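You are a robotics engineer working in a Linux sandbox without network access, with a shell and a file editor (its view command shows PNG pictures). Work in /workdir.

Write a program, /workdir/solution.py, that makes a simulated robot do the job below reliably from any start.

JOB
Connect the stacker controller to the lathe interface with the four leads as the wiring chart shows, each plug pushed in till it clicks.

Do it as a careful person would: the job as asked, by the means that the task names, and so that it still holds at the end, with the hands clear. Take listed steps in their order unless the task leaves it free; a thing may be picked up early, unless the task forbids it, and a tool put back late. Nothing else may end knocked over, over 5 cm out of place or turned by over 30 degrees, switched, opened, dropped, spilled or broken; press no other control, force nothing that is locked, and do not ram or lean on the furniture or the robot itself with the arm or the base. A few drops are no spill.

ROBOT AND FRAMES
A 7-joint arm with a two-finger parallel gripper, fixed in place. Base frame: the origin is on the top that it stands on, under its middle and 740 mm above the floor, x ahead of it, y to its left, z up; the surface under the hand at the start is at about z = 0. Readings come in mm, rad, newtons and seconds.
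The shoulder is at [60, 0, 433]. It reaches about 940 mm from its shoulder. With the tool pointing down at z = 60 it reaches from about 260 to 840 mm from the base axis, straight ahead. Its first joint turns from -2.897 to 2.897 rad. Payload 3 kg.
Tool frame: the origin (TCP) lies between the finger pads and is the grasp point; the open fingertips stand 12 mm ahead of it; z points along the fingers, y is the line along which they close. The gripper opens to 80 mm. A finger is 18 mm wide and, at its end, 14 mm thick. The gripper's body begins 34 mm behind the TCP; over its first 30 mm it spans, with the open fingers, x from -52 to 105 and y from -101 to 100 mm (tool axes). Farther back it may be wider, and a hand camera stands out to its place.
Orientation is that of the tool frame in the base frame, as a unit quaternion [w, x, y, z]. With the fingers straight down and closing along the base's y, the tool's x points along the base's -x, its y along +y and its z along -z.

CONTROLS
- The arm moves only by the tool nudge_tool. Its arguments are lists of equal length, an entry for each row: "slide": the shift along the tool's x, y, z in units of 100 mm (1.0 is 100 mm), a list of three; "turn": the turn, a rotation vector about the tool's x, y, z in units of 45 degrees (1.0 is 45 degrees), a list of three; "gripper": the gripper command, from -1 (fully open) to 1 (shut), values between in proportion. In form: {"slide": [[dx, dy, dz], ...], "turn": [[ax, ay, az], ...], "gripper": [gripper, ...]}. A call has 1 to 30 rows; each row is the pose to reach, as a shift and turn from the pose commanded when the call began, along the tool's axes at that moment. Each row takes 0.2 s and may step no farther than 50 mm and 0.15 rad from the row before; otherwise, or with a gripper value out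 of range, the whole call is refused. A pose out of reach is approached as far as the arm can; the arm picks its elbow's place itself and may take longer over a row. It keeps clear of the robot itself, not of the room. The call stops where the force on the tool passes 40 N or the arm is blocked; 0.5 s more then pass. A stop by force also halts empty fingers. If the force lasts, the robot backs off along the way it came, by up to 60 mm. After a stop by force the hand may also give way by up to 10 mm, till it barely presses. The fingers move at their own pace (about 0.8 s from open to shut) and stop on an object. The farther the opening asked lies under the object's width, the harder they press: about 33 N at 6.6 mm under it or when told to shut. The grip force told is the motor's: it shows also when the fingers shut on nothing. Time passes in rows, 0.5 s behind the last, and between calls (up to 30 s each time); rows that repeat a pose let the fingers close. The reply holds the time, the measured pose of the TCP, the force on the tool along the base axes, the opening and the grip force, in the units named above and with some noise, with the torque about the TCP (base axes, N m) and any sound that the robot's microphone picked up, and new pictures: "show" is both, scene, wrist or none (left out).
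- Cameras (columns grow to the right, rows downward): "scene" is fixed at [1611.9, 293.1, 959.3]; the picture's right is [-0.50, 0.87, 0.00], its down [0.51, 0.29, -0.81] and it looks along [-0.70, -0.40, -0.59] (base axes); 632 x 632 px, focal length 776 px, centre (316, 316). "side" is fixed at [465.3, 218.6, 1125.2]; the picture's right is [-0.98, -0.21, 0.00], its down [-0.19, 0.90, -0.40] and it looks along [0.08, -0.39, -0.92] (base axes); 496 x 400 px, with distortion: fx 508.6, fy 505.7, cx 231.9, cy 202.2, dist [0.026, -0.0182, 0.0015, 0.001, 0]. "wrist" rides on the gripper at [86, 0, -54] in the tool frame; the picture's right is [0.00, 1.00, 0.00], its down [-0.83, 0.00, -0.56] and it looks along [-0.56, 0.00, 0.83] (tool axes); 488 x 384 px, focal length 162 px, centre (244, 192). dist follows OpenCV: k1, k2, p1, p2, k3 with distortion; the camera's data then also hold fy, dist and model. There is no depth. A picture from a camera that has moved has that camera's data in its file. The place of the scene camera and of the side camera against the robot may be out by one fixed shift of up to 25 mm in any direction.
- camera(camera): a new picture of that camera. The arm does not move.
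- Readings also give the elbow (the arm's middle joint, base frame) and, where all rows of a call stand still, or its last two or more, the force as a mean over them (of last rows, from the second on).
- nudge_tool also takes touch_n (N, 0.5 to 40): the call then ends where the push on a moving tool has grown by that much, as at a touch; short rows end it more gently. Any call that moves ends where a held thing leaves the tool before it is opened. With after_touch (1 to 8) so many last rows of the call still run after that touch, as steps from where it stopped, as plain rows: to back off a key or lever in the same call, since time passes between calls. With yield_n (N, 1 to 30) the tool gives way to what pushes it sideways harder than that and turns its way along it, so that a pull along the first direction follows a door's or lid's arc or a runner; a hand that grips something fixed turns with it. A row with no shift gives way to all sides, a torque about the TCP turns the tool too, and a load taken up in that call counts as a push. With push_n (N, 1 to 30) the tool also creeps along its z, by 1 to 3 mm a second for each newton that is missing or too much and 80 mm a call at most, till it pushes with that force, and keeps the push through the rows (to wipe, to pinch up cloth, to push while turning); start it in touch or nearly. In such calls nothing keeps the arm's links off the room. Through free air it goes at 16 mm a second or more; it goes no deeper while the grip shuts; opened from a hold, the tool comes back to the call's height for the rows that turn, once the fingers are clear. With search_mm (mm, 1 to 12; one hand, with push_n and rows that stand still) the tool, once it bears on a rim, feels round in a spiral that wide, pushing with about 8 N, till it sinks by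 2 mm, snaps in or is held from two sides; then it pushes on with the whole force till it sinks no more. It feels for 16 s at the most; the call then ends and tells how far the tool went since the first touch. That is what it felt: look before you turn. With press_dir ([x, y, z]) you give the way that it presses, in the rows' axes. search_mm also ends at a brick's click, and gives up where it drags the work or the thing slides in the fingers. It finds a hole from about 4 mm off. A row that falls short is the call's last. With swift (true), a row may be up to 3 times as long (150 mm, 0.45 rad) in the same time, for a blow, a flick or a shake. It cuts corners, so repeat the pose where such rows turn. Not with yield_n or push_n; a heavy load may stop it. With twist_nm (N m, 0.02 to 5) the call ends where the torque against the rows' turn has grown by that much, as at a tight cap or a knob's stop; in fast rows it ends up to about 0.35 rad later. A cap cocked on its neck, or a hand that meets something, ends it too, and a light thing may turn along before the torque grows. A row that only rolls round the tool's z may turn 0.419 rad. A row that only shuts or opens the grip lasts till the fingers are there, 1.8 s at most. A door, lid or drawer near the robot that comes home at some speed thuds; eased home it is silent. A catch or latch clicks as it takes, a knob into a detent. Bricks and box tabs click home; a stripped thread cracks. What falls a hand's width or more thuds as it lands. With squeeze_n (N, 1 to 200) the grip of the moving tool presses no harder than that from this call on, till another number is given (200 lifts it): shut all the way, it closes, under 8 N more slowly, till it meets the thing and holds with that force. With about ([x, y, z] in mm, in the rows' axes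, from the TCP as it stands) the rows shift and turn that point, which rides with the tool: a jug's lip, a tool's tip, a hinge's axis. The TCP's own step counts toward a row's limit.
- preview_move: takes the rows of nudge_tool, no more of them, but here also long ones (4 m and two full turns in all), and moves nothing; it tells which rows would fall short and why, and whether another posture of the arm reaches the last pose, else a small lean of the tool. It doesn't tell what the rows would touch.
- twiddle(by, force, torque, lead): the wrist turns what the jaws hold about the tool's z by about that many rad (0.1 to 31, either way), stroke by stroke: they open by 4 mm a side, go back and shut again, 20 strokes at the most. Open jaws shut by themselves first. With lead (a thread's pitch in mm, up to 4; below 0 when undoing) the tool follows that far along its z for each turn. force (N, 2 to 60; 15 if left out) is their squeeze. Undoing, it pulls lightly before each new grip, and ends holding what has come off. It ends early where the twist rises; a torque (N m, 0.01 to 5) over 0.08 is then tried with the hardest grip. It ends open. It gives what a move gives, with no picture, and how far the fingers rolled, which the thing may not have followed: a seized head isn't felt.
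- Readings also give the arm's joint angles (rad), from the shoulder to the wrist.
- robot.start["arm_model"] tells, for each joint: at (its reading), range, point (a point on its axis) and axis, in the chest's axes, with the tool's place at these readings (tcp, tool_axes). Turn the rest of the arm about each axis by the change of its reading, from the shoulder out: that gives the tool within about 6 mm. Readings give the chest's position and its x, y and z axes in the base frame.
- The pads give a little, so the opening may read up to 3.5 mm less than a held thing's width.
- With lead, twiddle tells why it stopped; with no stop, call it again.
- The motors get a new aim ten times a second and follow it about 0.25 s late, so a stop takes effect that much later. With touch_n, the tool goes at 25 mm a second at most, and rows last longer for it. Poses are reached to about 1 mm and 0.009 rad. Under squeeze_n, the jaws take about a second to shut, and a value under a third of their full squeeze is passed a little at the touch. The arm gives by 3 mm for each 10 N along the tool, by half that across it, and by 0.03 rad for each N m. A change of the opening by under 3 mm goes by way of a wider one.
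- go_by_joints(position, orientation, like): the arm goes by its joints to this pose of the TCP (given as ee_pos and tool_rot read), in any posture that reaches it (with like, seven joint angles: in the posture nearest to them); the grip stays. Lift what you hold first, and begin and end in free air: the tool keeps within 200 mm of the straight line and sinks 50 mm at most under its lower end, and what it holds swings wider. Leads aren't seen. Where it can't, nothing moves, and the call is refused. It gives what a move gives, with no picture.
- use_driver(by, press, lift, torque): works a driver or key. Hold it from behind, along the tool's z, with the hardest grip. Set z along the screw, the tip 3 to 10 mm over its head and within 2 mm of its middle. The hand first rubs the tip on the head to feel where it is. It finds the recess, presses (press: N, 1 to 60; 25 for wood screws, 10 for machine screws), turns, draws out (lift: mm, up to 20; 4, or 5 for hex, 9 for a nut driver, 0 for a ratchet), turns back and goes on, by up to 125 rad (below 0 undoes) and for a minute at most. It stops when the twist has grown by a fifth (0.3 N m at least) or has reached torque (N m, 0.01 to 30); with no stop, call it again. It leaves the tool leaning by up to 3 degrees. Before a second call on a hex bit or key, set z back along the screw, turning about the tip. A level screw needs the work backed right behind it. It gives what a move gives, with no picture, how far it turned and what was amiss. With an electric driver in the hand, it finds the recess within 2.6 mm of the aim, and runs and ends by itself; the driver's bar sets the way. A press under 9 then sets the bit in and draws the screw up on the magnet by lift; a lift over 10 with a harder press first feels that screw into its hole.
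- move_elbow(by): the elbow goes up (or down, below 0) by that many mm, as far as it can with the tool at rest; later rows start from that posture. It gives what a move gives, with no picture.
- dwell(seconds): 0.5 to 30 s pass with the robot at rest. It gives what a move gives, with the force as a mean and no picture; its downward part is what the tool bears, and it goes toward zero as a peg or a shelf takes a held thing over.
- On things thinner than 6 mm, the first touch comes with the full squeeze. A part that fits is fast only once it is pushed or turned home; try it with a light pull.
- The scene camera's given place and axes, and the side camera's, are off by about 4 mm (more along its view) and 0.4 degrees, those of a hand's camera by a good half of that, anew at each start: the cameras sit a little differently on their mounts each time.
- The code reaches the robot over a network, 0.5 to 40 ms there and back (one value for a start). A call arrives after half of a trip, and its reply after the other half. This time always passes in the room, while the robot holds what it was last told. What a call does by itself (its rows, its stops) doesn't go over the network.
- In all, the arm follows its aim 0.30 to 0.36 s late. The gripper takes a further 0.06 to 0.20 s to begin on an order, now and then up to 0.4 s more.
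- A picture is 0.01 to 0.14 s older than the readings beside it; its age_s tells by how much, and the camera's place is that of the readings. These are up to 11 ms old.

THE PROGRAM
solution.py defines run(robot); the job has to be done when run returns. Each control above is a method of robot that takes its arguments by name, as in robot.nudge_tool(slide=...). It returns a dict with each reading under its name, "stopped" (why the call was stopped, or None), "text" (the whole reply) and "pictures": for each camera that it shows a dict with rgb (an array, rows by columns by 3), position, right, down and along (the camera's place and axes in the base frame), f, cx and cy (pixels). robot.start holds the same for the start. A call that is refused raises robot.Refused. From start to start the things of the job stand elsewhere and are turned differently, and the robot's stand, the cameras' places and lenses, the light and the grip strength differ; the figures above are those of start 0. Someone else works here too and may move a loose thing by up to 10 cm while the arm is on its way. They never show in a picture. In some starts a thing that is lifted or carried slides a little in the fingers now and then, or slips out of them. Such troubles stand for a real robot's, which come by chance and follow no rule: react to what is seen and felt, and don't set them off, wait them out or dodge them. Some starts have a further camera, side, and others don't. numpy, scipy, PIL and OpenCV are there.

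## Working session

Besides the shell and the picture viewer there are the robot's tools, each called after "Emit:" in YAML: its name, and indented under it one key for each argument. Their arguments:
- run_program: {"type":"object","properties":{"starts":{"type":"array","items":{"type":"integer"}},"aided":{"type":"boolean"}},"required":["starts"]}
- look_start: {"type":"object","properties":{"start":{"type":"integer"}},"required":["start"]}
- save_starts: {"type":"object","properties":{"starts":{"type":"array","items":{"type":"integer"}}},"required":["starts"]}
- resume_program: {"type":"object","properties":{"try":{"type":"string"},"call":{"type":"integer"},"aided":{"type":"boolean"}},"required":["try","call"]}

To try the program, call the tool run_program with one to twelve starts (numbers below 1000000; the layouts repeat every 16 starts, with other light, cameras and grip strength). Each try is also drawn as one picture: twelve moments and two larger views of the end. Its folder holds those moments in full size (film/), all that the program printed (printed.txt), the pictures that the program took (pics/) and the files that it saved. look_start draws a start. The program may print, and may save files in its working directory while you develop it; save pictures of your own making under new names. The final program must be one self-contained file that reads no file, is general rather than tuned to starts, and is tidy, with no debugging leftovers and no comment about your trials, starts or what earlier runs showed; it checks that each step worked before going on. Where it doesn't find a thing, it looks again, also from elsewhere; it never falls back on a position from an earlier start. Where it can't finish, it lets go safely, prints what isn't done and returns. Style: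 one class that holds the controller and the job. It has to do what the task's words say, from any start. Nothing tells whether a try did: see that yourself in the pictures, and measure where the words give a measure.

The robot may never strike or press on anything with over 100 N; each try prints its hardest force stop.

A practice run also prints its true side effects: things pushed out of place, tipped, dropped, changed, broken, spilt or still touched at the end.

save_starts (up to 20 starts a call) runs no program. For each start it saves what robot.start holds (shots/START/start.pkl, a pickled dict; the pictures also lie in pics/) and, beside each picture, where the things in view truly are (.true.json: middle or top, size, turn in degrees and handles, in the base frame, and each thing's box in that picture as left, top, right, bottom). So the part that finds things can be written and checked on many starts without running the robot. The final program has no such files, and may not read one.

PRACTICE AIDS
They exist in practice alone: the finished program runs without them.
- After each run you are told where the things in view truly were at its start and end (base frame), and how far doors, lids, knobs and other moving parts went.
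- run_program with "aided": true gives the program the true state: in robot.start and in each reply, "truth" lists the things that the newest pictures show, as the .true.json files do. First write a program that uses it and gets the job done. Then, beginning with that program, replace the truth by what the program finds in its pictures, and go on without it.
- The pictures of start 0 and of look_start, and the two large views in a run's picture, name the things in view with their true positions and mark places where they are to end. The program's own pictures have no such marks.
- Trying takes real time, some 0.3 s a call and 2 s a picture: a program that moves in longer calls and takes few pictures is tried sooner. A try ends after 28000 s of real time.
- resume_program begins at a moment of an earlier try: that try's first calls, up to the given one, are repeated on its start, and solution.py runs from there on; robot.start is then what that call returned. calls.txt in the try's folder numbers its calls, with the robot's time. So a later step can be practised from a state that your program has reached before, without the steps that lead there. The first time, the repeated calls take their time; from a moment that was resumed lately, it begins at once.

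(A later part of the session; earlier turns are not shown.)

View /workdir/tmp/m.png

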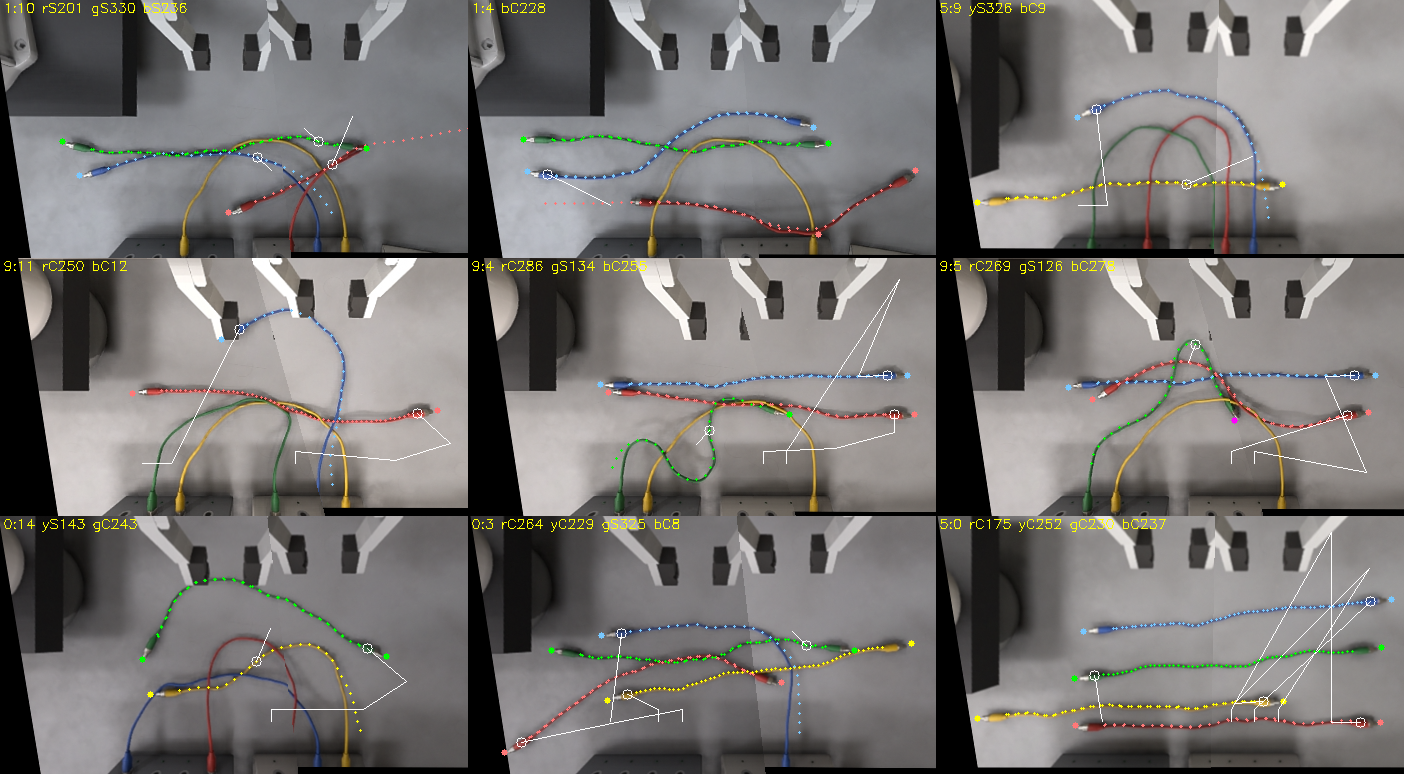

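```bash
cd /workdir && wc -l src/*.py tmp/dbg.py tmp/main.py && cat tmp/main.py tmp/dbg.py tmp/build.sh && cat src/a_base.py src/b_box.py
```

```text
  121 src/a_base.py
  126 src/b_box.py
   91 src/c_chart.py
  136 src/d_leads.py
  113 src/e_room.py
   63 src/e_sarm.py
  199 src/f_plan.py
  460 src/g_job.py
   90 tmp/dbg.py
    4 tmp/main.py
 1403 total
def main(w):
    globals()['MOST_STEPS'] = 18
    w.work()
    print(sum(p.seated for p in w.ports), [round(p.found, 1) if getattr(p, 'found', None) else None for p in w.ports])


# ======== development harness
import pickle as _pk, time as _time, traceback as _tb
np.set_printoptions(suppress=True, precision=1, linewidth=250, legacy='1.25')
_LOG = []
_F = None
def LOG(*a):
    global _F
    if _F is None: _F = open('log.txt', 'w')
    print(*a, file=_F); _F.flush()
class Spy:
    def __init__(s, r): s.r = r; s.start = r.start; s.Refused = r.Refused; s.n = 0; _LOG.append(('start', {}, r.start))
    def __getattr__(s, name):
        f = getattr(s.r, name)
        def g(**k):
            s.n += 1
            try: o = f(**k)
            except Exception as e:
                LOG('   #%d' % s.n, name, 'EXC', e); raise
            _LOG.append((name, k, o))
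            opts = {a: b for a, b in k.items() if a not in ('slide', 'turn', 'gripper', 'position', 'orientation')}
            if 'like' in opts: opts['like'] = np.round(opts['like'], 1).tolist()
            if 'ee_pos' in o:
                LOG('   #%d' % s.n, name[:5], len(k.get('slide', [])), opts or '', 't', o['t'], o['ee_pos'], 'F', o['ft_force'], 'w', o['opening'], 'j', np.round(o['joint angles'], 1), o.get('heard') or '', (o['stopped'] or '')[:70])
            elif name == 'camera': LOG('   #%d' % s.n, name, 'pic', len(_LOG) - 1)
            elif 'every row is in reach' not in o['text']: LOG('   #%d' % s.n, name, o['text'][:300].replace('\n', ' | '))
            return o
        return g
def _fmt(v):
    if isinstance(v, Record):
        return '{' + ' '.join(f'{k}={_fmt(x)}' for k, x in vars(v).items() if k not in ('rgb', 'points', 'axes', 'centre', 'f', 'top', 'grid', 'others', 'cable', 'ports', 'stops')) + '}'
    if isinstance(v, np.ndarray):
        if v.size == 5: return str(np.r_[v[:3], np.degrees(v[3:])])
        if v.size == 3 and abs(np.linalg.norm(v) - 1) < 1e-6: return '<%.1f,%.1f>' % (np.degrees(bearing(v)), np.degrees(np.arcsin(v[2])))
        return str(v) if v.size < 17 else f'arr{v.shape}'
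    if isinstance(v, (float, np.floating)): return '%.2f' % v
    if isinstance(v, (list, tuple)): return '[' + ', '.join(_fmt(x) for x in v[:8]) + ']'
    if isinstance(v, dict): return '{' + ', '.join(f'{k}:{_fmt(x)}' for k, x in v.items()) + '}'
    return str(v)
def _spy(f, name, args=False):
    def g(*a, **k):
        if args: LOG('>', name)
        t = _time.process_time()
        try: r = f(*a, **k)
        except Setback as e:
            LOG('!', name, e); raise
        if r is not None or name == 'fit_plug': LOG('=', name, _fmt(r)[:900], '(%.1fs)' % (_time.process_time() - t))
        return r
    return g
for _n in 'find_work_area find_chart find_socket_rows fit_boxes fit_plug best_pairing'.split():
    if _n in globals(): globals()[_n] = _spy(globals()[_n], _n)
for _n in 'take enter push_home recover see_leads read_chart check_seats press_home'.split():
    if hasattr(Wirer, _n): setattr(Wirer, _n, _spy(getattr(Wirer, _n), _n, True))
for _n in 'depth_in push_force'.split(): setattr(Wirer, _n, _spy(getattr(Wirer, _n), _n))
_mh = Wirer.measure_held
def _mh2(s, *a, **k):
    r = _mh(s, *a, **k); h = s.held; T = tool_axes(np.array([0, 0, 0, 0, s.pose[4]]))
    LOG('  HELD tip', np.round(T @ (h.rear + 53 * h.axis), 2).tolist(), 'rear', np.round(T @ h.rear, 2).tolist()); return r
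Wirer.measure_held = _mh2
_EV = []
_co = Wirer.carry_out
def _co2(s, plan):
    other = [e for e in plan.lead.ends if e is not plan.plug]
    pred = towed(other[0], through(plan.grasp, plan.stops, 30)[None]) if other and plan.port else None
    ev = Record(at=len(_LOG), colour=plan.lead.colour, kind=plan.port.side if plan.port else 'shift', grasp=plan.grasp, stops=plan.stops, cost=plan.cost, pred=pred, err='', other=other[0].rear if other else None)
    _EV.append(ev); LOG('@ PLAN', len(_EV) - 1, ev.colour, ev.kind, 'cost %.0f' % plan.cost, _fmt(plan.grasp), 'top %.0f' % plan.stops[:, 2].max())
    try: return _co(s, plan)
    except Setback as e:
        ev.err = str(e); LOG('! plan', e); raise
Wirer.carry_out = _co2
_sl = Wirer.see_leads
def _sl2(s):
    n = len(_LOG); r = _sl(s)
    _EV.append(Record(kind='look', pics=[i for i in range(n, len(_LOG)) if _LOG[i][0] == 'camera'], ends=[(l.colour, e.rear, e.axis, e.seen) for l in r for e in l.ends]))
    return r
Wirer.see_leads = _sl2
def _dump():
    _pk.dump(_EV, open('ev.pkl', 'wb'))
    for _, _, o in _LOG:
        for p in o.get('pictures', {}).values():
            if isinstance(p['rgb'], np.ndarray) and p['rgb'].ndim == 3: p['rgb'] = cv2.imencode('.png', p['rgb'])[1].tobytes()
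    _pk.dump(_LOG, open('log.pkl', 'wb'))
def run(robot):
    t = _time.time(); w = Wirer(Spy(robot))
    try: main(w)
    except Exception:
        LOG(_tb.format_exc()); print(_tb.format_exc()[-200:])
    _pk.dump({k: v for k, v in vars(w).items() if k not in ('robot', 'reply', 'tried')}, open('state.pkl', 'wb'))
    _dump(); print('real %.0f' % (_time.time() - t), 'calls', w.robot.n)
#!/bin/bash
cd /workdir; cat src/[a-y]_*.py tmp/dbg.py tmp/${1:-main}.py > solution.py; python3 -m py_compile solution.py && echo built
"""Wires the stacker controller to the lathe interface as the wiring chart shows.

Lengths are in mm, forces in N and angles in rad unless a name says otherwise.
"""
from contextlib import suppress
from itertools import combinations, permutations
from types import SimpleNamespace as Record

import cv2
import numpy as np
from scipy import ndimage
from scipy.optimize import least_squares
from scipy.spatial import cKDTree
from scipy.spatial.transform import Rotation

UP = np.array([0.0, 0.0, 1.0])
SHOULDER = np.array([60.0, 0.0, 433.0])

# Hue and full strength of each lead's colour in the log-chroma plane.
COLOURS = {'red': (np.radians(34), 0.95), 'yellow': (np.radians(81), 1.15),
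           'green': (np.radians(162), 0.5), 'blue': (np.radians(-114), 0.76)}


# ---------------------------------------------------------------- geometry

def unit(v):
    return v / np.linalg.norm(v)


def level(angle):
    """The horizontal unit vector with this bearing."""
    return np.stack([np.cos(angle), np.sin(angle), np.zeros_like(angle)], axis=-1)


def bearing(v):
    return np.arctan2(v[..., 1], v[..., 0])


def wrap(angle):
    return (angle + np.pi) % (2 * np.pi) - np.pi


def at_height(point, z):
    return np.array([point[0], point[1], z])


# ---------------------------------------------------------------- pictures

def make_view(picture):
    return Record(rgb=picture['rgb'], place=np.array(picture['position'], float),
                  axes=np.column_stack([picture['right'], picture['down'], picture['along']]),
                  f=float(picture['f']), centre=np.array([picture['cx'], picture['cy']]) - 0.5)


def project(view, points):
    """Pixel indices (column, row) of points; those behind the camera land outside."""
    local = (np.asarray(points) - view.place) @ view.axes
    depth = local[..., 2:]
    return np.where(depth > 1, view.centre + view.f * local[..., :2] / np.maximum(depth, 1), -999)


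def sample(view, image, points, outside=0.0):
    """The image's values where a 2-D array of points appears in the view."""
    uv = np.clip(project(view, points), -999, 9999).astype(np.float32)
    return cv2.remap(image, uv[..., 0], uv[..., 1], cv2.INTER_LINEAR,
                     borderMode=cv2.BORDER_CONSTANT, borderValue=(outside,) * 4)


def plane_grid(middle, across, down, width, height, step):
    """Points on a rectangle, as rows by columns by 3."""
    a = np.arange(-width / 2, width / 2 + step / 2, step)
    b = np.arange(-height / 2, height / 2 + step / 2, step)
    return middle + a[None, :, None] * across + b[:, None, None] * down


def chroma(rgb):
    """Log-chroma strength and hue, with each pixel's surroundings taken as neutral."""
    log = np.log(rgb.astype(np.float32) + 12)
    ab = np.dstack([0.866 * (log[..., 0] - log[..., 1]),
                    (log[..., 0] + log[..., 1]) / 2 - log[..., 2]])
    for channel in np.moveaxis(ab, 2, 0):
        usual = cv2.medianBlur(np.clip(channel * 100 + 128.5, 0, 255).astype(np.uint8), 75)
        channel -= (usual.astype(np.float32) - 128) / 100
    return np.hypot(ab[..., 0], ab[..., 1]), np.arctan2(ab[..., 1], ab[..., 0])


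def colour_images(rgb):
    """For each lead, how fully each pixel has its colour (0 to about 1)."""
    strength, hue = chroma(rgb)
    images = {}
    for name, (own_hue, full) in COLOURS.items():
        off = np.abs(wrap(hue - own_hue)) / np.radians(17 if name in ('red', 'yellow') else 30)
        images[name] = (strength / full * np.clip(2.5 - 2 * off, 0, 1)).astype(np.float32)
    return images


def find_work_area(view):
    """Middle, lengthwise direction and points of the leads in a far view, or None."""
    grid = plane_grid(4 * UP, level(0), level(np.pi / 2), 2000, 2000, 2.5)
    within = np.linalg.norm(grid, axis=2) < 980
    found = []
    for image in colour_images(view.rgb).values():
        top = sample(view, image, grid)
        thin = cv2.morphologyEx(top, cv2.MORPH_TOPHAT, np.ones((7, 7), np.uint8))
        broad = cv2.dilate(cv2.erode(top, np.ones((11, 11))), np.ones((21, 21))) > 0.12
        for threshold in (0.25, 0.18, 0.12):
            mask = (thin > threshold) & within & ~broad
            count, labels = cv2.connectedComponents(cv2.dilate(mask.astype(np.uint8), np.ones((9, 9))))
            parts = [grid[mask & (labels == i)] for i in range(1, count)]
            parts = [p for p in parts if len(p) > 150 and 420 < np.linalg.norm(np.ptp(p, axis=0)) < 700]
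            if parts:
                found.append(max(parts, key=len))
                break
    middles = np.array([p.mean(axis=0) for p in found])
    found = [p for p, m in zip(found, middles) if (np.linalg.norm(middles - m, axis=1) < 280).sum() > 1]
    if not found:
        return None
    points = np.vstack(found)
    middle = at_height(points.mean(axis=0), 0)
    along = np.linalg.svd(np.vstack([p - p.mean(axis=0) for p in found]), full_matrices=False)[2][0]
    return Record(middle=middle, along=level(bearing(along * np.sign(along @ middle))), points=points)


# ---------------------------------------------------------------- boxes and sockets

SOCKET_Z, SOCKET_PITCH = 50.0, 50.0
SOCKET_STEPS = np.arange(4) - 1.5
BOX_WIDTH, BOX_DEPTH, BOX_HEIGHT = 226.0, 100.0, 100.0


def log_grey(view):
    return np.log(view.rgb.astype(np.float32).mean(axis=2) + 10)


def box_across(box):
    """The direction in which someone facing the box reads."""
    return level(box.facing + np.pi / 2)


def sockets_of(box):
    return box.middle + SOCKET_STEPS[:, None] * box.pitch * box_across(box)


def socket_scores(view, points, across):
    """How much each point looks like a dark hole in a ring on an upright face."""
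    grey = log_grey(view)

    def circle(radius):
        angles = np.arange(8) * np.pi / 4
        return np.sort([sample(view, grey, points + radius * (np.cos(a) * across + np.sin(a) * UP), np.nan)
                        for a in angles], axis=0)

    hole = circle(2.5).mean(axis=0)
    return np.clip(np.nan_to_num(np.minimum(circle(7.5)[1], circle(13.5)[3]) - hole), 0, 0.5)


def find_socket_rows(views, middle, facing):
    """Two rows of four sockets, side by side on faces turned roughly this way, or none."""
    step, across = 1.5, level(facing + np.pi / 2)
    grid = plane_grid(at_height(middle, SOCKET_Z), across, level(facing), 960, 600, step)
    angles = np.radians(np.arange(-24, 25, 2))
    best = np.zeros((len(angles),) + grid.shape[:2], np.float32)
    for view in views:
        scores = cv2.dilate(socket_scores(view, grid, across), np.ones((3, 3)))
        for i, angle in enumerate(angles):
            shifts = np.outer(SOCKET_STEPS, [np.sin(angle), -np.cos(angle)]) * SOCKET_PITCH / step
            four = np.sort([ndimage.shift(scores, s.round(), order=0) for s in shifts], axis=0)
            best[i] = np.maximum(best[i], np.sqrt(four[0] * four.mean(axis=0)))
    rows = []
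    while best.max() > 0.16 and len(rows) < 12:
        i, r, c = np.unravel_index(best.argmax(), best.shape)
        rows.append(Record(middle=grid[r, c].copy(), facing=facing + angles[i], pitch=SOCKET_PITCH,
                           score=best[i, r, c]))
        best[:, np.linalg.norm(grid - grid[r, c], axis=2) < 25] = 0

    def merit(pair):
        between = pair[1].middle - pair[0].middle
        askew = max(abs(unit(between) @ level(row.facing)) for row in pair)
        if askew > 0.17 or not BOX_WIDTH < np.linalg.norm(between) < 2 * BOX_WIDTH:
            return 0
        return pair[0].score + pair[1].score - askew + sum(row.middle - middle for row in pair) @ level(facing) / 1000

    return list(max((pair for pair in combinations(rows, 2) if merit(pair)), key=merit, default=()))


def locate_socket(view, guess, across, reach):
    """The pixel of the socket's middle within reach of the guess, or None."""
    step, half = 0.4, 12.0
    grid = plane_grid(guess, across, -UP, 2 * (half + reach), 2 * (half + reach), step)
    patch = sample(view, log_grey(view), grid, np.nan)
    if np.isnan(patch).any():
        return None
    radius = np.linalg.norm(plane_grid(0 * UP, across, UP, 2 * half, 2 * half, step), axis=2)
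    hole, ring = np.clip(5.4 - radius, 0, 1), np.clip(radius - 5.4, 0, 1) * np.clip(9 - radius, 0, 1)
    kernel = (ring / ring.sum() - hole / hole.sum()).astype(np.float32)
    contrast = ndimage.gaussian_filter(cv2.matchTemplate(patch, kernel, cv2.TM_CCORR), 1)
    r, c = np.unravel_index(contrast.argmax(), contrast.shape)
    if contrast[r, c] < 0.2 or not (0 < r < len(contrast) - 1 and 0 < c < len(contrast) - 1):
        return None

    def peak(a, b, d):
        return (a - d) / (2 * (a - 2 * b + d))

    right = (c + peak(*contrast[r, c - 1:c + 2])) * step - reach
    down = (r + peak(*contrast[r - 1:r + 2, c])) * step - reach
    return project(view, guess + right * across - down * UP)


def remounted(view, mount):
    """The view with the camera shifted and turned, in its own axes, by the mount's error."""
    return Record(**{**vars(view), 'place': view.place + view.axes @ mount[:3],
                     'axes': view.axes @ Rotation.from_rotvec(mount[3:]).as_matrix()})


def fit_boxes(views, boxes):
    """Fits the boxes' places and the hand camera's mount to the sockets seen in these views."""
    def unpack(x):
        return x[:6], [Record(middle=b[:3], facing=b[3], pitch=b[4]) for b in x[6:].reshape(-1, 5)]

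    def misses(x):
        mount, fitted = unpack(x)
        cameras = [remounted(view, mount) for view in views]
        holes = [sockets_of(box) for box in fitted]
        off = [(project(cameras[v], holes[b][k]) - pixel) / 0.3 for v, b, k, pixel in seen]
        priors = [mount[:3] / 5, mount[3:] / 0.008, [(box.middle[2] - SOCKET_Z) / 0.5 for box in fitted],
                  [(box.pitch - SOCKET_PITCH) / 0.2 for box in fitted]]
        return np.concatenate(off + priors)

    x = np.concatenate([np.zeros(6)] + [[*box.middle, box.facing, box.pitch] for box in boxes])
    for reach in (14.0, 6.0, 3.2):
        mount, fitted = unpack(x)
        seen = []
        for v, view in enumerate(views):
            camera = remounted(view, mount)
            for b, box in enumerate(fitted):
                for k, hole in enumerate(sockets_of(box)):
                    sight = camera.place - hole
                    if np.linalg.norm(sight) < 260 and unit(sight) @ level(box.facing) > 0.4:
                        pixel = locate_socket(camera, hole, box_across(box), reach)
                        if pixel is not None:
                            seen.append((v, b, k, pixel))
        if any(sum(s[1] == b for s in seen) < 6 for b in range(len(boxes))):
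            return None
        x = least_squares(misses, x, loss='soft_l1', x_scale='jac').x
    mount, fitted = unpack(x)
    spread = np.median(np.linalg.norm(misses(x)[:2 * len(seen)].reshape(-1, 2), axis=1)) * 0.3
    return Record(mount=mount, boxes=fitted, spread=spread, count=len(seen))
```

```bash
cd /workdir && cat src/g_job.py
```

```text
# ---------------------------------------------------------------- the robot and its job

NOSE_LENGTH = PLUG_LENGTH - COLLAR_END
PUSH_STIFFNESS, HOME_FORCE = 2.1, 18.0
FAST, CARRY, SLOW = 40.0, 28.0, 10.0
TRAVEL_HEIGHTS = (95.0, 140.0, 200.0, 300.0)
MOST_STEPS = 36


class Setback(Exception):
    """A step did not work out."""


class Wirer:
    def __init__(self, robot):
        self.robot = robot
        self.arm = arm_of(robot.start)
        self.mount = np.zeros(6)
        self.width = PLUG_JAWS
        self.note(robot.start)
        self.boxes, self.chart, self.bench, self.ports = [], None, None, []
        self.held = self.taken_at = None
        self.tried = {colour: [] for colour in COLOURS}

    # ------------------------------------------------------------ moving

    def note(self, reply):
        """Takes the measured pose over from a reply."""
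        self.reply = reply
        self.axes = Rotation.from_quat(np.roll(reply['tool_rot'], -1)).as_matrix()
        self.joints, place = np.array(reply['joint angles']), np.array(reply['ee_pos'])
        self.pose = make_pose(place, place[2], bearing(self.axes[:, 1]) + np.pi / 2, np.arctan2(self.axes[2, 0], -self.axes[2, 2]))

    def as_rows(self, poses):
        turns = Rotation.from_matrix(self.axes.T @ tool_axes(poses)).as_rotvec()
        return {'slide': ((poses[:, :3] - self.pose[:3]) @ self.axes / 100).tolist(),
                'turn': (turns / (np.pi / 4)).tolist(), 'gripper': [1 - self.width / 40] * len(poses)}

    def follow(self, rows, hold=0, **options):
        """Runs the rows. Returns whether a touch ended them, where one was asked for."""
        rows = np.vstack([rows] + [rows[-1]] * hold)
        for part in np.array_split(rows, -(-len(rows) // 22)):
            self.note(self.robot.nudge_tool(**self.as_rows(part), **options))
            if self.reply['stopped'] and options:
                return True
            if self.reply['stopped'] or 'out of reach' in self.reply['text']:
                raise Setback(f"the arm fell short: {self.reply['stopped'] or 'out of reach'}")
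        return False

    def move(self, goal, step=SLOW, hold=0, **options):
        return self.follow(line(self.pose, goal, step), hold, **options)

    def stay(self, rows=3, **options):
        still = [[0.0, 0.0, 0.0]] * rows
        self.note(self.robot.nudge_tool(slide=still, turn=still, gripper=[1 - self.width / 40] * rows, **options))
        if self.reply['stopped'] and not options:
            raise Setback(f"the hand was stopped: {self.reply['stopped']}")

    def settle(self, goal):
        """Goes the last bit to the goal and corrects what is left."""
        for _ in range(3):
            self.move(goal, hold=1)
            if np.linalg.norm(self.pose[:3] - goal[:3]) < 0.7:
                return

    def set_jaws(self, width):
        self.width = width
        self.stay()
        return self.reply['opening']

    def things(self):
        """The boxes, the chart and the seated plugs as obstacles."""
        found = [upright_block(at_height(box.middle, 0), box.facing, BOX_DEPTH, BOX_WIDTH, BOX_HEIGHT)
                 for box in self.boxes]
        if self.chart:
            right, up = chart_axes(self.chart.facing)
            corner = self.chart.foot + 15 * level(self.chart.facing) - (CHART_WIDTH / 2 + 15) * right
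            found.append(block(corner, [right, up, np.cross(up, right)], [CHART_WIDTH + 30, CHART_LENGTH + 15, 180]))
        return found + [upright_block(at_height(port.hole, 0), port.facing, -50, 16, SOCKET_Z + 8)
                        for port in self.ports if port.seated]

    def obstacles(self):
        return ROBOT_BLOCKS + self.things()

    def routes(self, start, goal, step):
        """Ways from start to goal, up, across and down, that are clear of everything."""
        obstacles = self.obstacles()
        needed = min(clearance(np.array([start, goal]), obstacles).min() - 2, 8)
        for height in TRAVEL_HEIGHTS:
            for bulge in (0, 70):
                across = line(raised(start, height), raised(goal, height), step, bulge)
                rows = np.vstack([line(start, raised(start, height), step / 2), across,
                                  line(raised(goal, height), goal, step / 2)])
                if clearance(across, obstacles).min() > 15 and clearance(rows, obstacles).min() > needed:
                    yield rows

    def suits(self, rows):
        """Whether the arm can follow the rows from its present posture."""
        now = ease_along(self.arm, self.joints, [self.pose])
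        return ease_along(self.arm, self.joints, rows) > np.clip(now - 0.02, 0, 0.07)

    def glide(self, goal, step=FAST, then=()):
        """Goes to the goal in rows if the arm's posture suits them and the rows that are to follow."""
        for rows in self.routes(self.pose, goal, step):
            if self.suits([*rows, *then]):
                self.follow(rows, hold=1)
                return True
        return False

    def way_up(self, height):
        """Rows that lift the hand to this height, if need be on a slant, or None."""
        obstacles = self.obstacles()
        needed = min(clearance(self.pose, obstacles) - 2, 8)
        for step in fan((80, 160)):
            rows = line(self.pose, raised(self.pose + np.r_[step, 0, 0], height), FAST / 2)
            if clearance(rows, obstacles).min() > needed and self.suits(rows):
                return rows
        return None

    def swing(self, goal, then=()):
        """Goes over the goal by the joints, into a posture that suits the rows to follow, and down to it."""
        obstacles = self.obstacles()
        for height, out in ((160, 0), (240, 0), (160, 90), (240, 90), (320, 120)):
            over = raised(goal + np.r_[out * level(bearing(goal[:3] - SHOULDER)), 0, 0], height)
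            descent = line(over, goal, FAST / 2)
            if reach_margin(over) < -10 or clearance(descent, obstacles).min() < 3:
                continue
            posture, rise = best_posture(self.arm, np.array([over, *descent, *then])), self.way_up(height)
            if posture is None or rise is None:
                continue
            joints = step_toward(self.arm, self.joints, rise[-1], 20)[0]
            path = [forward(self.arm, q) for q in np.linspace(joints, posture, 20)]
            if (min(hand_clearance(place, axes, obstacles) for place, axes, _ in path) > 25
                    and min(place[2] for place, _, _ in path) > height - 45):
                self.follow(rise)
                turn = np.roll(Rotation.from_matrix(tool_axes(over)).as_quat(), 1)
                try:
                    reply = self.robot.go_by_joints(position=over[:3].tolist(), orientation=turn.tolist(), like=posture.tolist())
                except self.robot.Refused:
                    continue
                self.note(reply)
                if reply['stopped']:
                    raise Setback(f"the arm was stopped: {reply['stopped']}")
                self.move(goal, FAST / 2, hold=1)
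                return True
        return False

    def reach(self, goal, then=()):
        """Takes the empty hand to the goal. Returns False, and stays, where there is no clear way."""
        if reach_margin(goal) < -20 or clearance(goal, self.obstacles()) < 3:
            return False
        return self.glide(goal, FAST, then) or self.swing(goal, then)

    def travel(self, goals):
        """Takes the empty hand to the first of the goals that it can reach."""
        if not any(self.reach(goal) for goal in goals):
            raise Setback('no clear way to where the hand has to go')

    # ------------------------------------------------------------ looking

    def look(self):
        return remounted(make_view(self.robot.camera(camera='wrist')['pictures']['wrist']), self.mount)

    def look_down(self, point, z, heading, lean=34):
        """A picture of the table from over the point, or from as near there as the arm gets."""
        out = level(bearing(point - SHOULDER))
        span = (point - SHOULDER) @ out
        point = point + (np.clip(span, 370, 700) - span) * out
        self.travel([make_pose(point + d * out, z, heading, np.radians(lean)) for d in (0, 40, -40, 80, -80, 130, -130)])
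        return self.look()

    def find_leads_area(self, scene):
        area = find_work_area(scene)
        for azimuth in np.radians([0, 60, 120, -60, -120]):
            if not area:
                area = find_work_area(self.look_down(SHOULDER + 450 * level(azimuth), 340, azimuth - np.pi / 2))
        if not area:
            raise Setback('the leads were not found')
        return area

    def find_boxes(self, area, facing):
        """The two rows of sockets beside the leads, roughly."""
        views = []
        for z, out in ((200, 50), (150, -20)):
            for along in (-130, 180):
                point = area.middle + along * area.along + out * level(facing)
                views.append(self.look_down(point, z, facing + np.pi))
            rows = find_socket_rows(views, area.middle - 150 * level(facing), facing)
            if rows:
                return rows
        return []

    def measure_boxes(self):
        """Fits the boxes and the camera's mount to close pictures, and returns one of each box's face."""
        views, faces = [], {}
        for aside in (0, 30, -30):
            for box in self.boxes:
                middle, out = box.middle + aside * box_across(box), level(box.facing)
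                self.travel([make_pose(middle + 40 * out + d * box_across(box), z, box.facing, 0)
                             for z in (130, 160) for d in (0, -40, 40)])
                views.append(self.look())
            for i, box in reversed(list(enumerate(self.boxes))):
                middle, out = box.middle + aside * box_across(box), level(box.facing)
                self.travel([make_pose(middle + d * out, z, box.facing + np.pi + np.radians(turn), np.radians(lean))
                             for d, z, lean in ((130, 62, 50), (130, 90, 42), (105, 100, 34)) for turn in (0, 25, -25)])
                views.append(self.look())
                faces[i] = views[-1]
            fit = fit_boxes(views, self.boxes)
            if fit and fit.spread < 0.45:
                self.mount, self.boxes = fit.mount, fit.boxes
                return [remounted(faces[i], self.mount) for i in range(2)]
        raise Setback('the sockets could not be measured')

    def look_for_chart(self, turn):
        facing, middle = bearing(self.bench.out), self.bench.middle + 10 * turn * self.bench.along
        if self.chart:
            facing, middle = self.chart.facing, self.chart.foot + 80 * chart_axes(self.chart.facing)[0]
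        self.travel([make_pose(middle + d * level(facing + t), 170, facing + t + np.pi, np.radians(lean))
                     for lean in (60, 50) for d in (170, 230, 300) for t in np.radians([turn, turn + 20, turn + 40, turn - 30])])
        return self.look()

    def read_chart(self, scene, faces):
        """Lists the eight sockets with the colour that belongs in each."""
        labels = [socket_words(face, box) for face, box in zip(faces, self.boxes)]
        colours, likeness = np.zeros((4, 4)), np.zeros((2, 4, 4))
        sightings = [(scene, self.chart)] if self.chart else []
        for turn in (15, 45, -15):
            view = self.look_for_chart(turn)
            chart = find_chart(view, self.bench.middle, bearing(self.bench.out))
            if chart:
                self.chart = chart
                sightings.append((view, chart))
            for seen_in, seen in sightings:
                bars, words = chart_rows(seen_in, seen)
                colours += bars
                likeness += [[[word_likeness(word, label) for label in row] for word in words] for row in labels]
            sightings = []
            lathe = int(np.argmax([scores.max(axis=1).sum() for scores in likeness]))
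            (tints, tint_lead), (names, name_lead) = best_pairing(colours), best_pairing(likeness[lathe])
            if tint_lead > 0.5 and name_lead > 0.25:
                break
        if min(tint_lead, name_lead) < 0.1:
            raise Setback('the wiring chart could not be read')
        for row in range(4):
            for side, box, k in (('stacker', self.boxes[1 - lathe], row), ('lathe', self.boxes[lathe], names[row])):
                self.ports.append(Record(colour=list(COLOURS)[tints[row]], side=side, hole=sockets_of(box)[k],
                                         facing=box.facing, seated=False))

    def survey(self):
        scene = make_view(self.robot.start['pictures']['scene'])
        area = self.find_leads_area(scene)
        side = np.cross(UP, area.along)
        facing = bearing(side * np.sign(side @ (scene.place - area.middle)))
        self.chart = find_chart(scene, area.middle, facing)
        self.boxes = self.find_boxes(area, facing) or self.find_boxes(area, facing + np.pi)
        if not self.boxes:
            raise Setback('the boxes were not found')
        self.boxes.sort(key=lambda box: np.linalg.norm(box.middle))
        faces = self.measure_boxes()
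        near, far = (at_height(box.middle, 0) for box in self.boxes)
        self.bench = Record(middle=(near + far) / 2, along=unit(far - near),
                            out=unit(level(self.boxes[0].facing) + level(self.boxes[1].facing)))
        self.read_chart(scene, faces)

    def colour_maps(self, view, grid):
        """Each lead's colour on a grid over the table, without what stands on it."""
        shown = ~hidden(view.place, grid, self.things())
        return {colour: sample(view, image, grid) * shown for colour, image in colour_images(view.rgb).items()}

    def leads_in(self, views):
        """The leads that still have a free end, as these views show them."""
        bench, leads = self.bench, []
        grid = plane_grid(bench.middle + 220 * bench.out + PLUG_RADIUS * UP, bench.along,
                          np.cross(UP, bench.along), 1300, 680, MAP_STEP)
        maps = [self.colour_maps(view, grid) for view in views]
        tops = {colour: np.max([m[colour] for m in maps], axis=0) for colour in COLOURS}
        for colour in COLOURS:
            ports, seated = ([port for port in self.ports if port.colour == colour and port.seated == state]
                             for state in (False, True))
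            if ports:
                plugs = distinct([plug for m in maps for plug in find_plugs(m[colour], grid) if plug.score > 0.9])
                leads.append(Record(colour=colour, ports=ports, seated=seated, others=other_leads(tops, grid, colour),
                                    ends=free_ends(tops[colour], grid, plugs[:len(ports)], seated)))
        return leads

    def see_leads(self):
        """Looks the table over, and again from nearer where a plug does not show."""
        bench, heading = self.bench, bearing(-self.bench.out)
        places = [bench.middle + along * bench.along + 310 * bench.out for along in (-170, 180)]
        places.sort(key=lambda place: np.linalg.norm(place - self.pose[:3]))
        views = [self.look_down(place, 215, heading, 28) for place in places]
        leads = self.leads_in(views)
        unseen = [end.rear for lead in leads for end in lead.ends if not end.seen]
        unseen += [bench.middle + 400 * bench.out for lead in leads if not lead.ends]
        for point in unseen[:2]:
            with suppress(Setback):
                views.append(self.look_down(point + 70 * bench.out, 160, heading, 28))
        return self.leads_in(views) if unseen else leads

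    # ------------------------------------------------------------ handling a lead

    def aim(self, plan):
        """Looks from just over the planned grasp. Returns the corrected grasp, and the plug if it is one."""
        colour, view, grasp, plug = plan.lead.colour, self.look(), plan.grasp, None
        grid = plane_grid(at_height(grasp, PLUG_RADIUS), level(grasp[3] - np.pi / 2), level(grasp[3]), 140, 140, MAP_STEP)
        tops = self.colour_maps(view, grid)
        if plan.port:
            near = [p for p in distinct(find_plugs(tops[colour], grid))
                    if np.linalg.norm(p.rear - plan.plug.rear) < 25 and p.axis @ plan.plug.axis > 0.8]
            plug = near and fit_plug(view, colour, near[0], (5, 5, 0.2))
            if not plug:
                raise Setback(f'the {colour} plug is not where it was seen')
            grasp = plug_grasp(plug, grasp[4])
        else:
            profile = tops[colour][32:39, 25:46].mean(axis=0)
            if profile.max() < 0.25:
                raise Setback(f'the {colour} lead is not where it was seen')
            grasp = shifted(grasp, left=MAP_STEP * (10 - np.median(np.flatnonzero(profile > profile.max() / 2))))
        if clearance(grasp, self.obstacles()) < 3 or finger_gap(other_leads(tops, grid, colour), grasp, plan.jaws) < -1.5:
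            raise Setback(f'there is no room for the fingers at the {colour} lead')
        return grasp, plug

    def take(self, plan):
        """Lowers the fingers to the table and shuts them on the lead."""
        grasp, plug = self.aim(plan)
        self.width = plan.jaws
        self.settle(shifted(grasp, up=17))
        touched = self.move(grasp, step=3, hold=1, touch_n=3)
        if self.pose[2] > grasp[2] + 2:
            raise Setback('the fingers landed on something')
        if touched or self.pose[2] < grasp[2] - 0.4:
            self.move(shifted(self.pose, up=0.8), hold=1)
        if not (10 if plug else 0.8) < self.set_jaws(0) < 15:
            raise Setback(f'the fingers did not get hold of the {plan.lead.colour} lead')
        self.taken_at = self.pose
        if plug:
            rear, axis = (plug.rear - self.pose[:3]) @ self.axes, plug.axis @ self.axes
            self.held = Record(rear=rear * [1, 0, 1], axis=unit(axis * [1, 0, 1]))

    def held_plug(self):
        return Record(rear=self.pose[:3] + self.axes @ self.held.rear, axis=self.axes @ self.held.axis)

    def measure_held(self, colour):
        """Sees whether the plug has shifted in the fingers."""
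        plug = fit_plug(self.look(), colour, self.held_plug(), (6, 0.05, 0.002))
        if not plug:
            raise Setback(f'the {colour} plug does not sit right in the fingers')
        self.held = Record(rear=(plug.rear - self.pose[:3]) @ self.axes, axis=plug.axis @ self.axes)

    def let_go(self):
        """Lays down what the hand holds where it is, opens the fingers and rises."""
        if self.taken_at is not None:
            self.move(np.r_[self.pose[:2], self.taken_at[2] + 1, self.pose[3:]], step=4, touch_n=3)
        self.held = self.taken_at = None
        self.set_jaws(max(self.width, self.reply['opening'] + 9))
        self.move(raised(self.pose, min(self.pose[2] + 40, 95)))
        self.width = PLUG_JAWS

    def depth_in(self, port):
        plug = self.held_plug()
        return (port.hole - plug.rear - PLUG_LENGTH * plug.axis) @ level(port.facing)

    def push(self, way):
        """Moves on by this much along the held plug. Returns whether it clicked."""
        self.move(self.pose + np.r_[way * self.held_plug().axis, 0, 0], step=2, hold=2)
        return bool(self.reply.get('heard'))

    def push_force(self):
        return -np.dot(self.reply.get('mean force', self.reply['ft_force']), self.held_plug().axis)

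    def enter(self, port):
        """Brings the plug's nose into the socket, feeling for the hole where it meets the rim."""
        out = level(port.facing)
        for rise in (0, 6, -6):
            self.settle(pose_for_plug(self.held, port.hole + 4 * out + rise * UP, -out))
            self.push(9)
            if self.depth_in(port) < 2:
                self.stay(push_n=9, search_mm=5, press_dir=self.held.axis.tolist())
            if self.depth_in(port) > 2:
                return
            self.push(-9)
        raise Setback(f'the {port.colour} plug did not enter its socket')

    def push_home(self, port):
        """Pushes the plug in till it clicks, and lets it go."""
        clicked = False
        for force in (HOME_FORCE, 1.5 * HOME_FORCE):
            if not clicked:
                clicked = self.push(NOSE_LENGTH - self.depth_in(port) + (force - self.push_force()) / PUSH_STIFFNESS)
        self.push(1 - self.push_force() / PUSH_STIFFNESS)
        if not clicked and self.depth_in(port) < NOSE_LENGTH - 1.5:
            raise Setback(f'the {port.colour} plug did not click')
        port.seated, self.held, self.taken_at = True, None, None
        self.set_jaws(PLUG_JAWS)
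        self.move(shifted(self.pose, ahead=-8, up=40))

    def carry_out(self, plan):
        self.take(plan)
        self.follow(through(self.pose, plan.stops, CARRY), hold=1)
        if not plan.port:
            self.let_go()
            return
        port, out = plan.port, level(plan.port.facing)
        self.measure_held(port.colour)
        if clearance(pose_for_plug(self.held, port.hole - NOSE_LENGTH * out, -out), self.obstacles()) < 2:
            raise Setback(f'the {port.colour} plug has slid too far in the fingers')
        self.enter(port)
        self.push_home(port)

    def recover(self):
        """Puts back what the hand still holds and rises."""
        if self.taken_at is not None and self.reply['opening'] < 0.8:
            self.taken_at = None
        if self.taken_at is not None and np.linalg.norm(self.pose[:2] - self.taken_at[:2]) > 10:
            with suppress(Setback):
                if self.held:
                    self.move(shifted(self.pose, ahead=-25), step=4)
                self.glide(shifted(self.taken_at, up=25), CARRY)
        self.let_go()

    # ------------------------------------------------------------ the job

    def check_seats(self):
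        """Looks whether each plug that was pushed home still is."""
        for box in self.boxes:
            out = level(box.facing)
            view = self.look_down(box.middle + 110 * out, 135, box.facing + np.pi, 30)
            for port in self.ports:
                if port.seated and np.linalg.norm(port.hole - box.middle) < BOX_WIDTH / 2:
                    plug = fit_plug(view, port.colour, Record(rear=port.hole + COLLAR_END * out, axis=-out), (8, 2, 0.05))
                    port.found = plug and (plug.rear - port.hole) @ out - COLLAR_END

    def step(self):
        """Looks at the leads and carries out the best plan that the arm can follow."""
        obstacles = self.obstacles()
        plans = [plan for lead in self.see_leads() for plan in plan_for(lead, self.tried[lead.colour], self.bench, obstacles)]
        for plan in sorted(plans, key=lambda plan: plan.cost):
            tried, above = self.tried[plan.lead.colour], shifted(plan.grasp, up=40)
            home = [shifted(plan.stops[-1], ahead=STAGE_GAP + 2 * NOSE_LENGTH)] if plan.port else []
            tried.append(plan)
            if self.reach(above, then=through(above, [plan.grasp, *plan.stops, *home], FAST)):
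                self.carry_out(plan)
                if plan.port:
                    tried.clear()
                return
        raise Setback('none of the free plugs can be got hold of')

    def work(self):
        self.survey()
        for _ in range(MOST_STEPS):
            if all(port.seated for port in self.ports):
                self.check_seats()
                break
            try:
                self.step()
            except Setback as setback:
                print(f'Trying again: {setback}.')
                self.recover()
```

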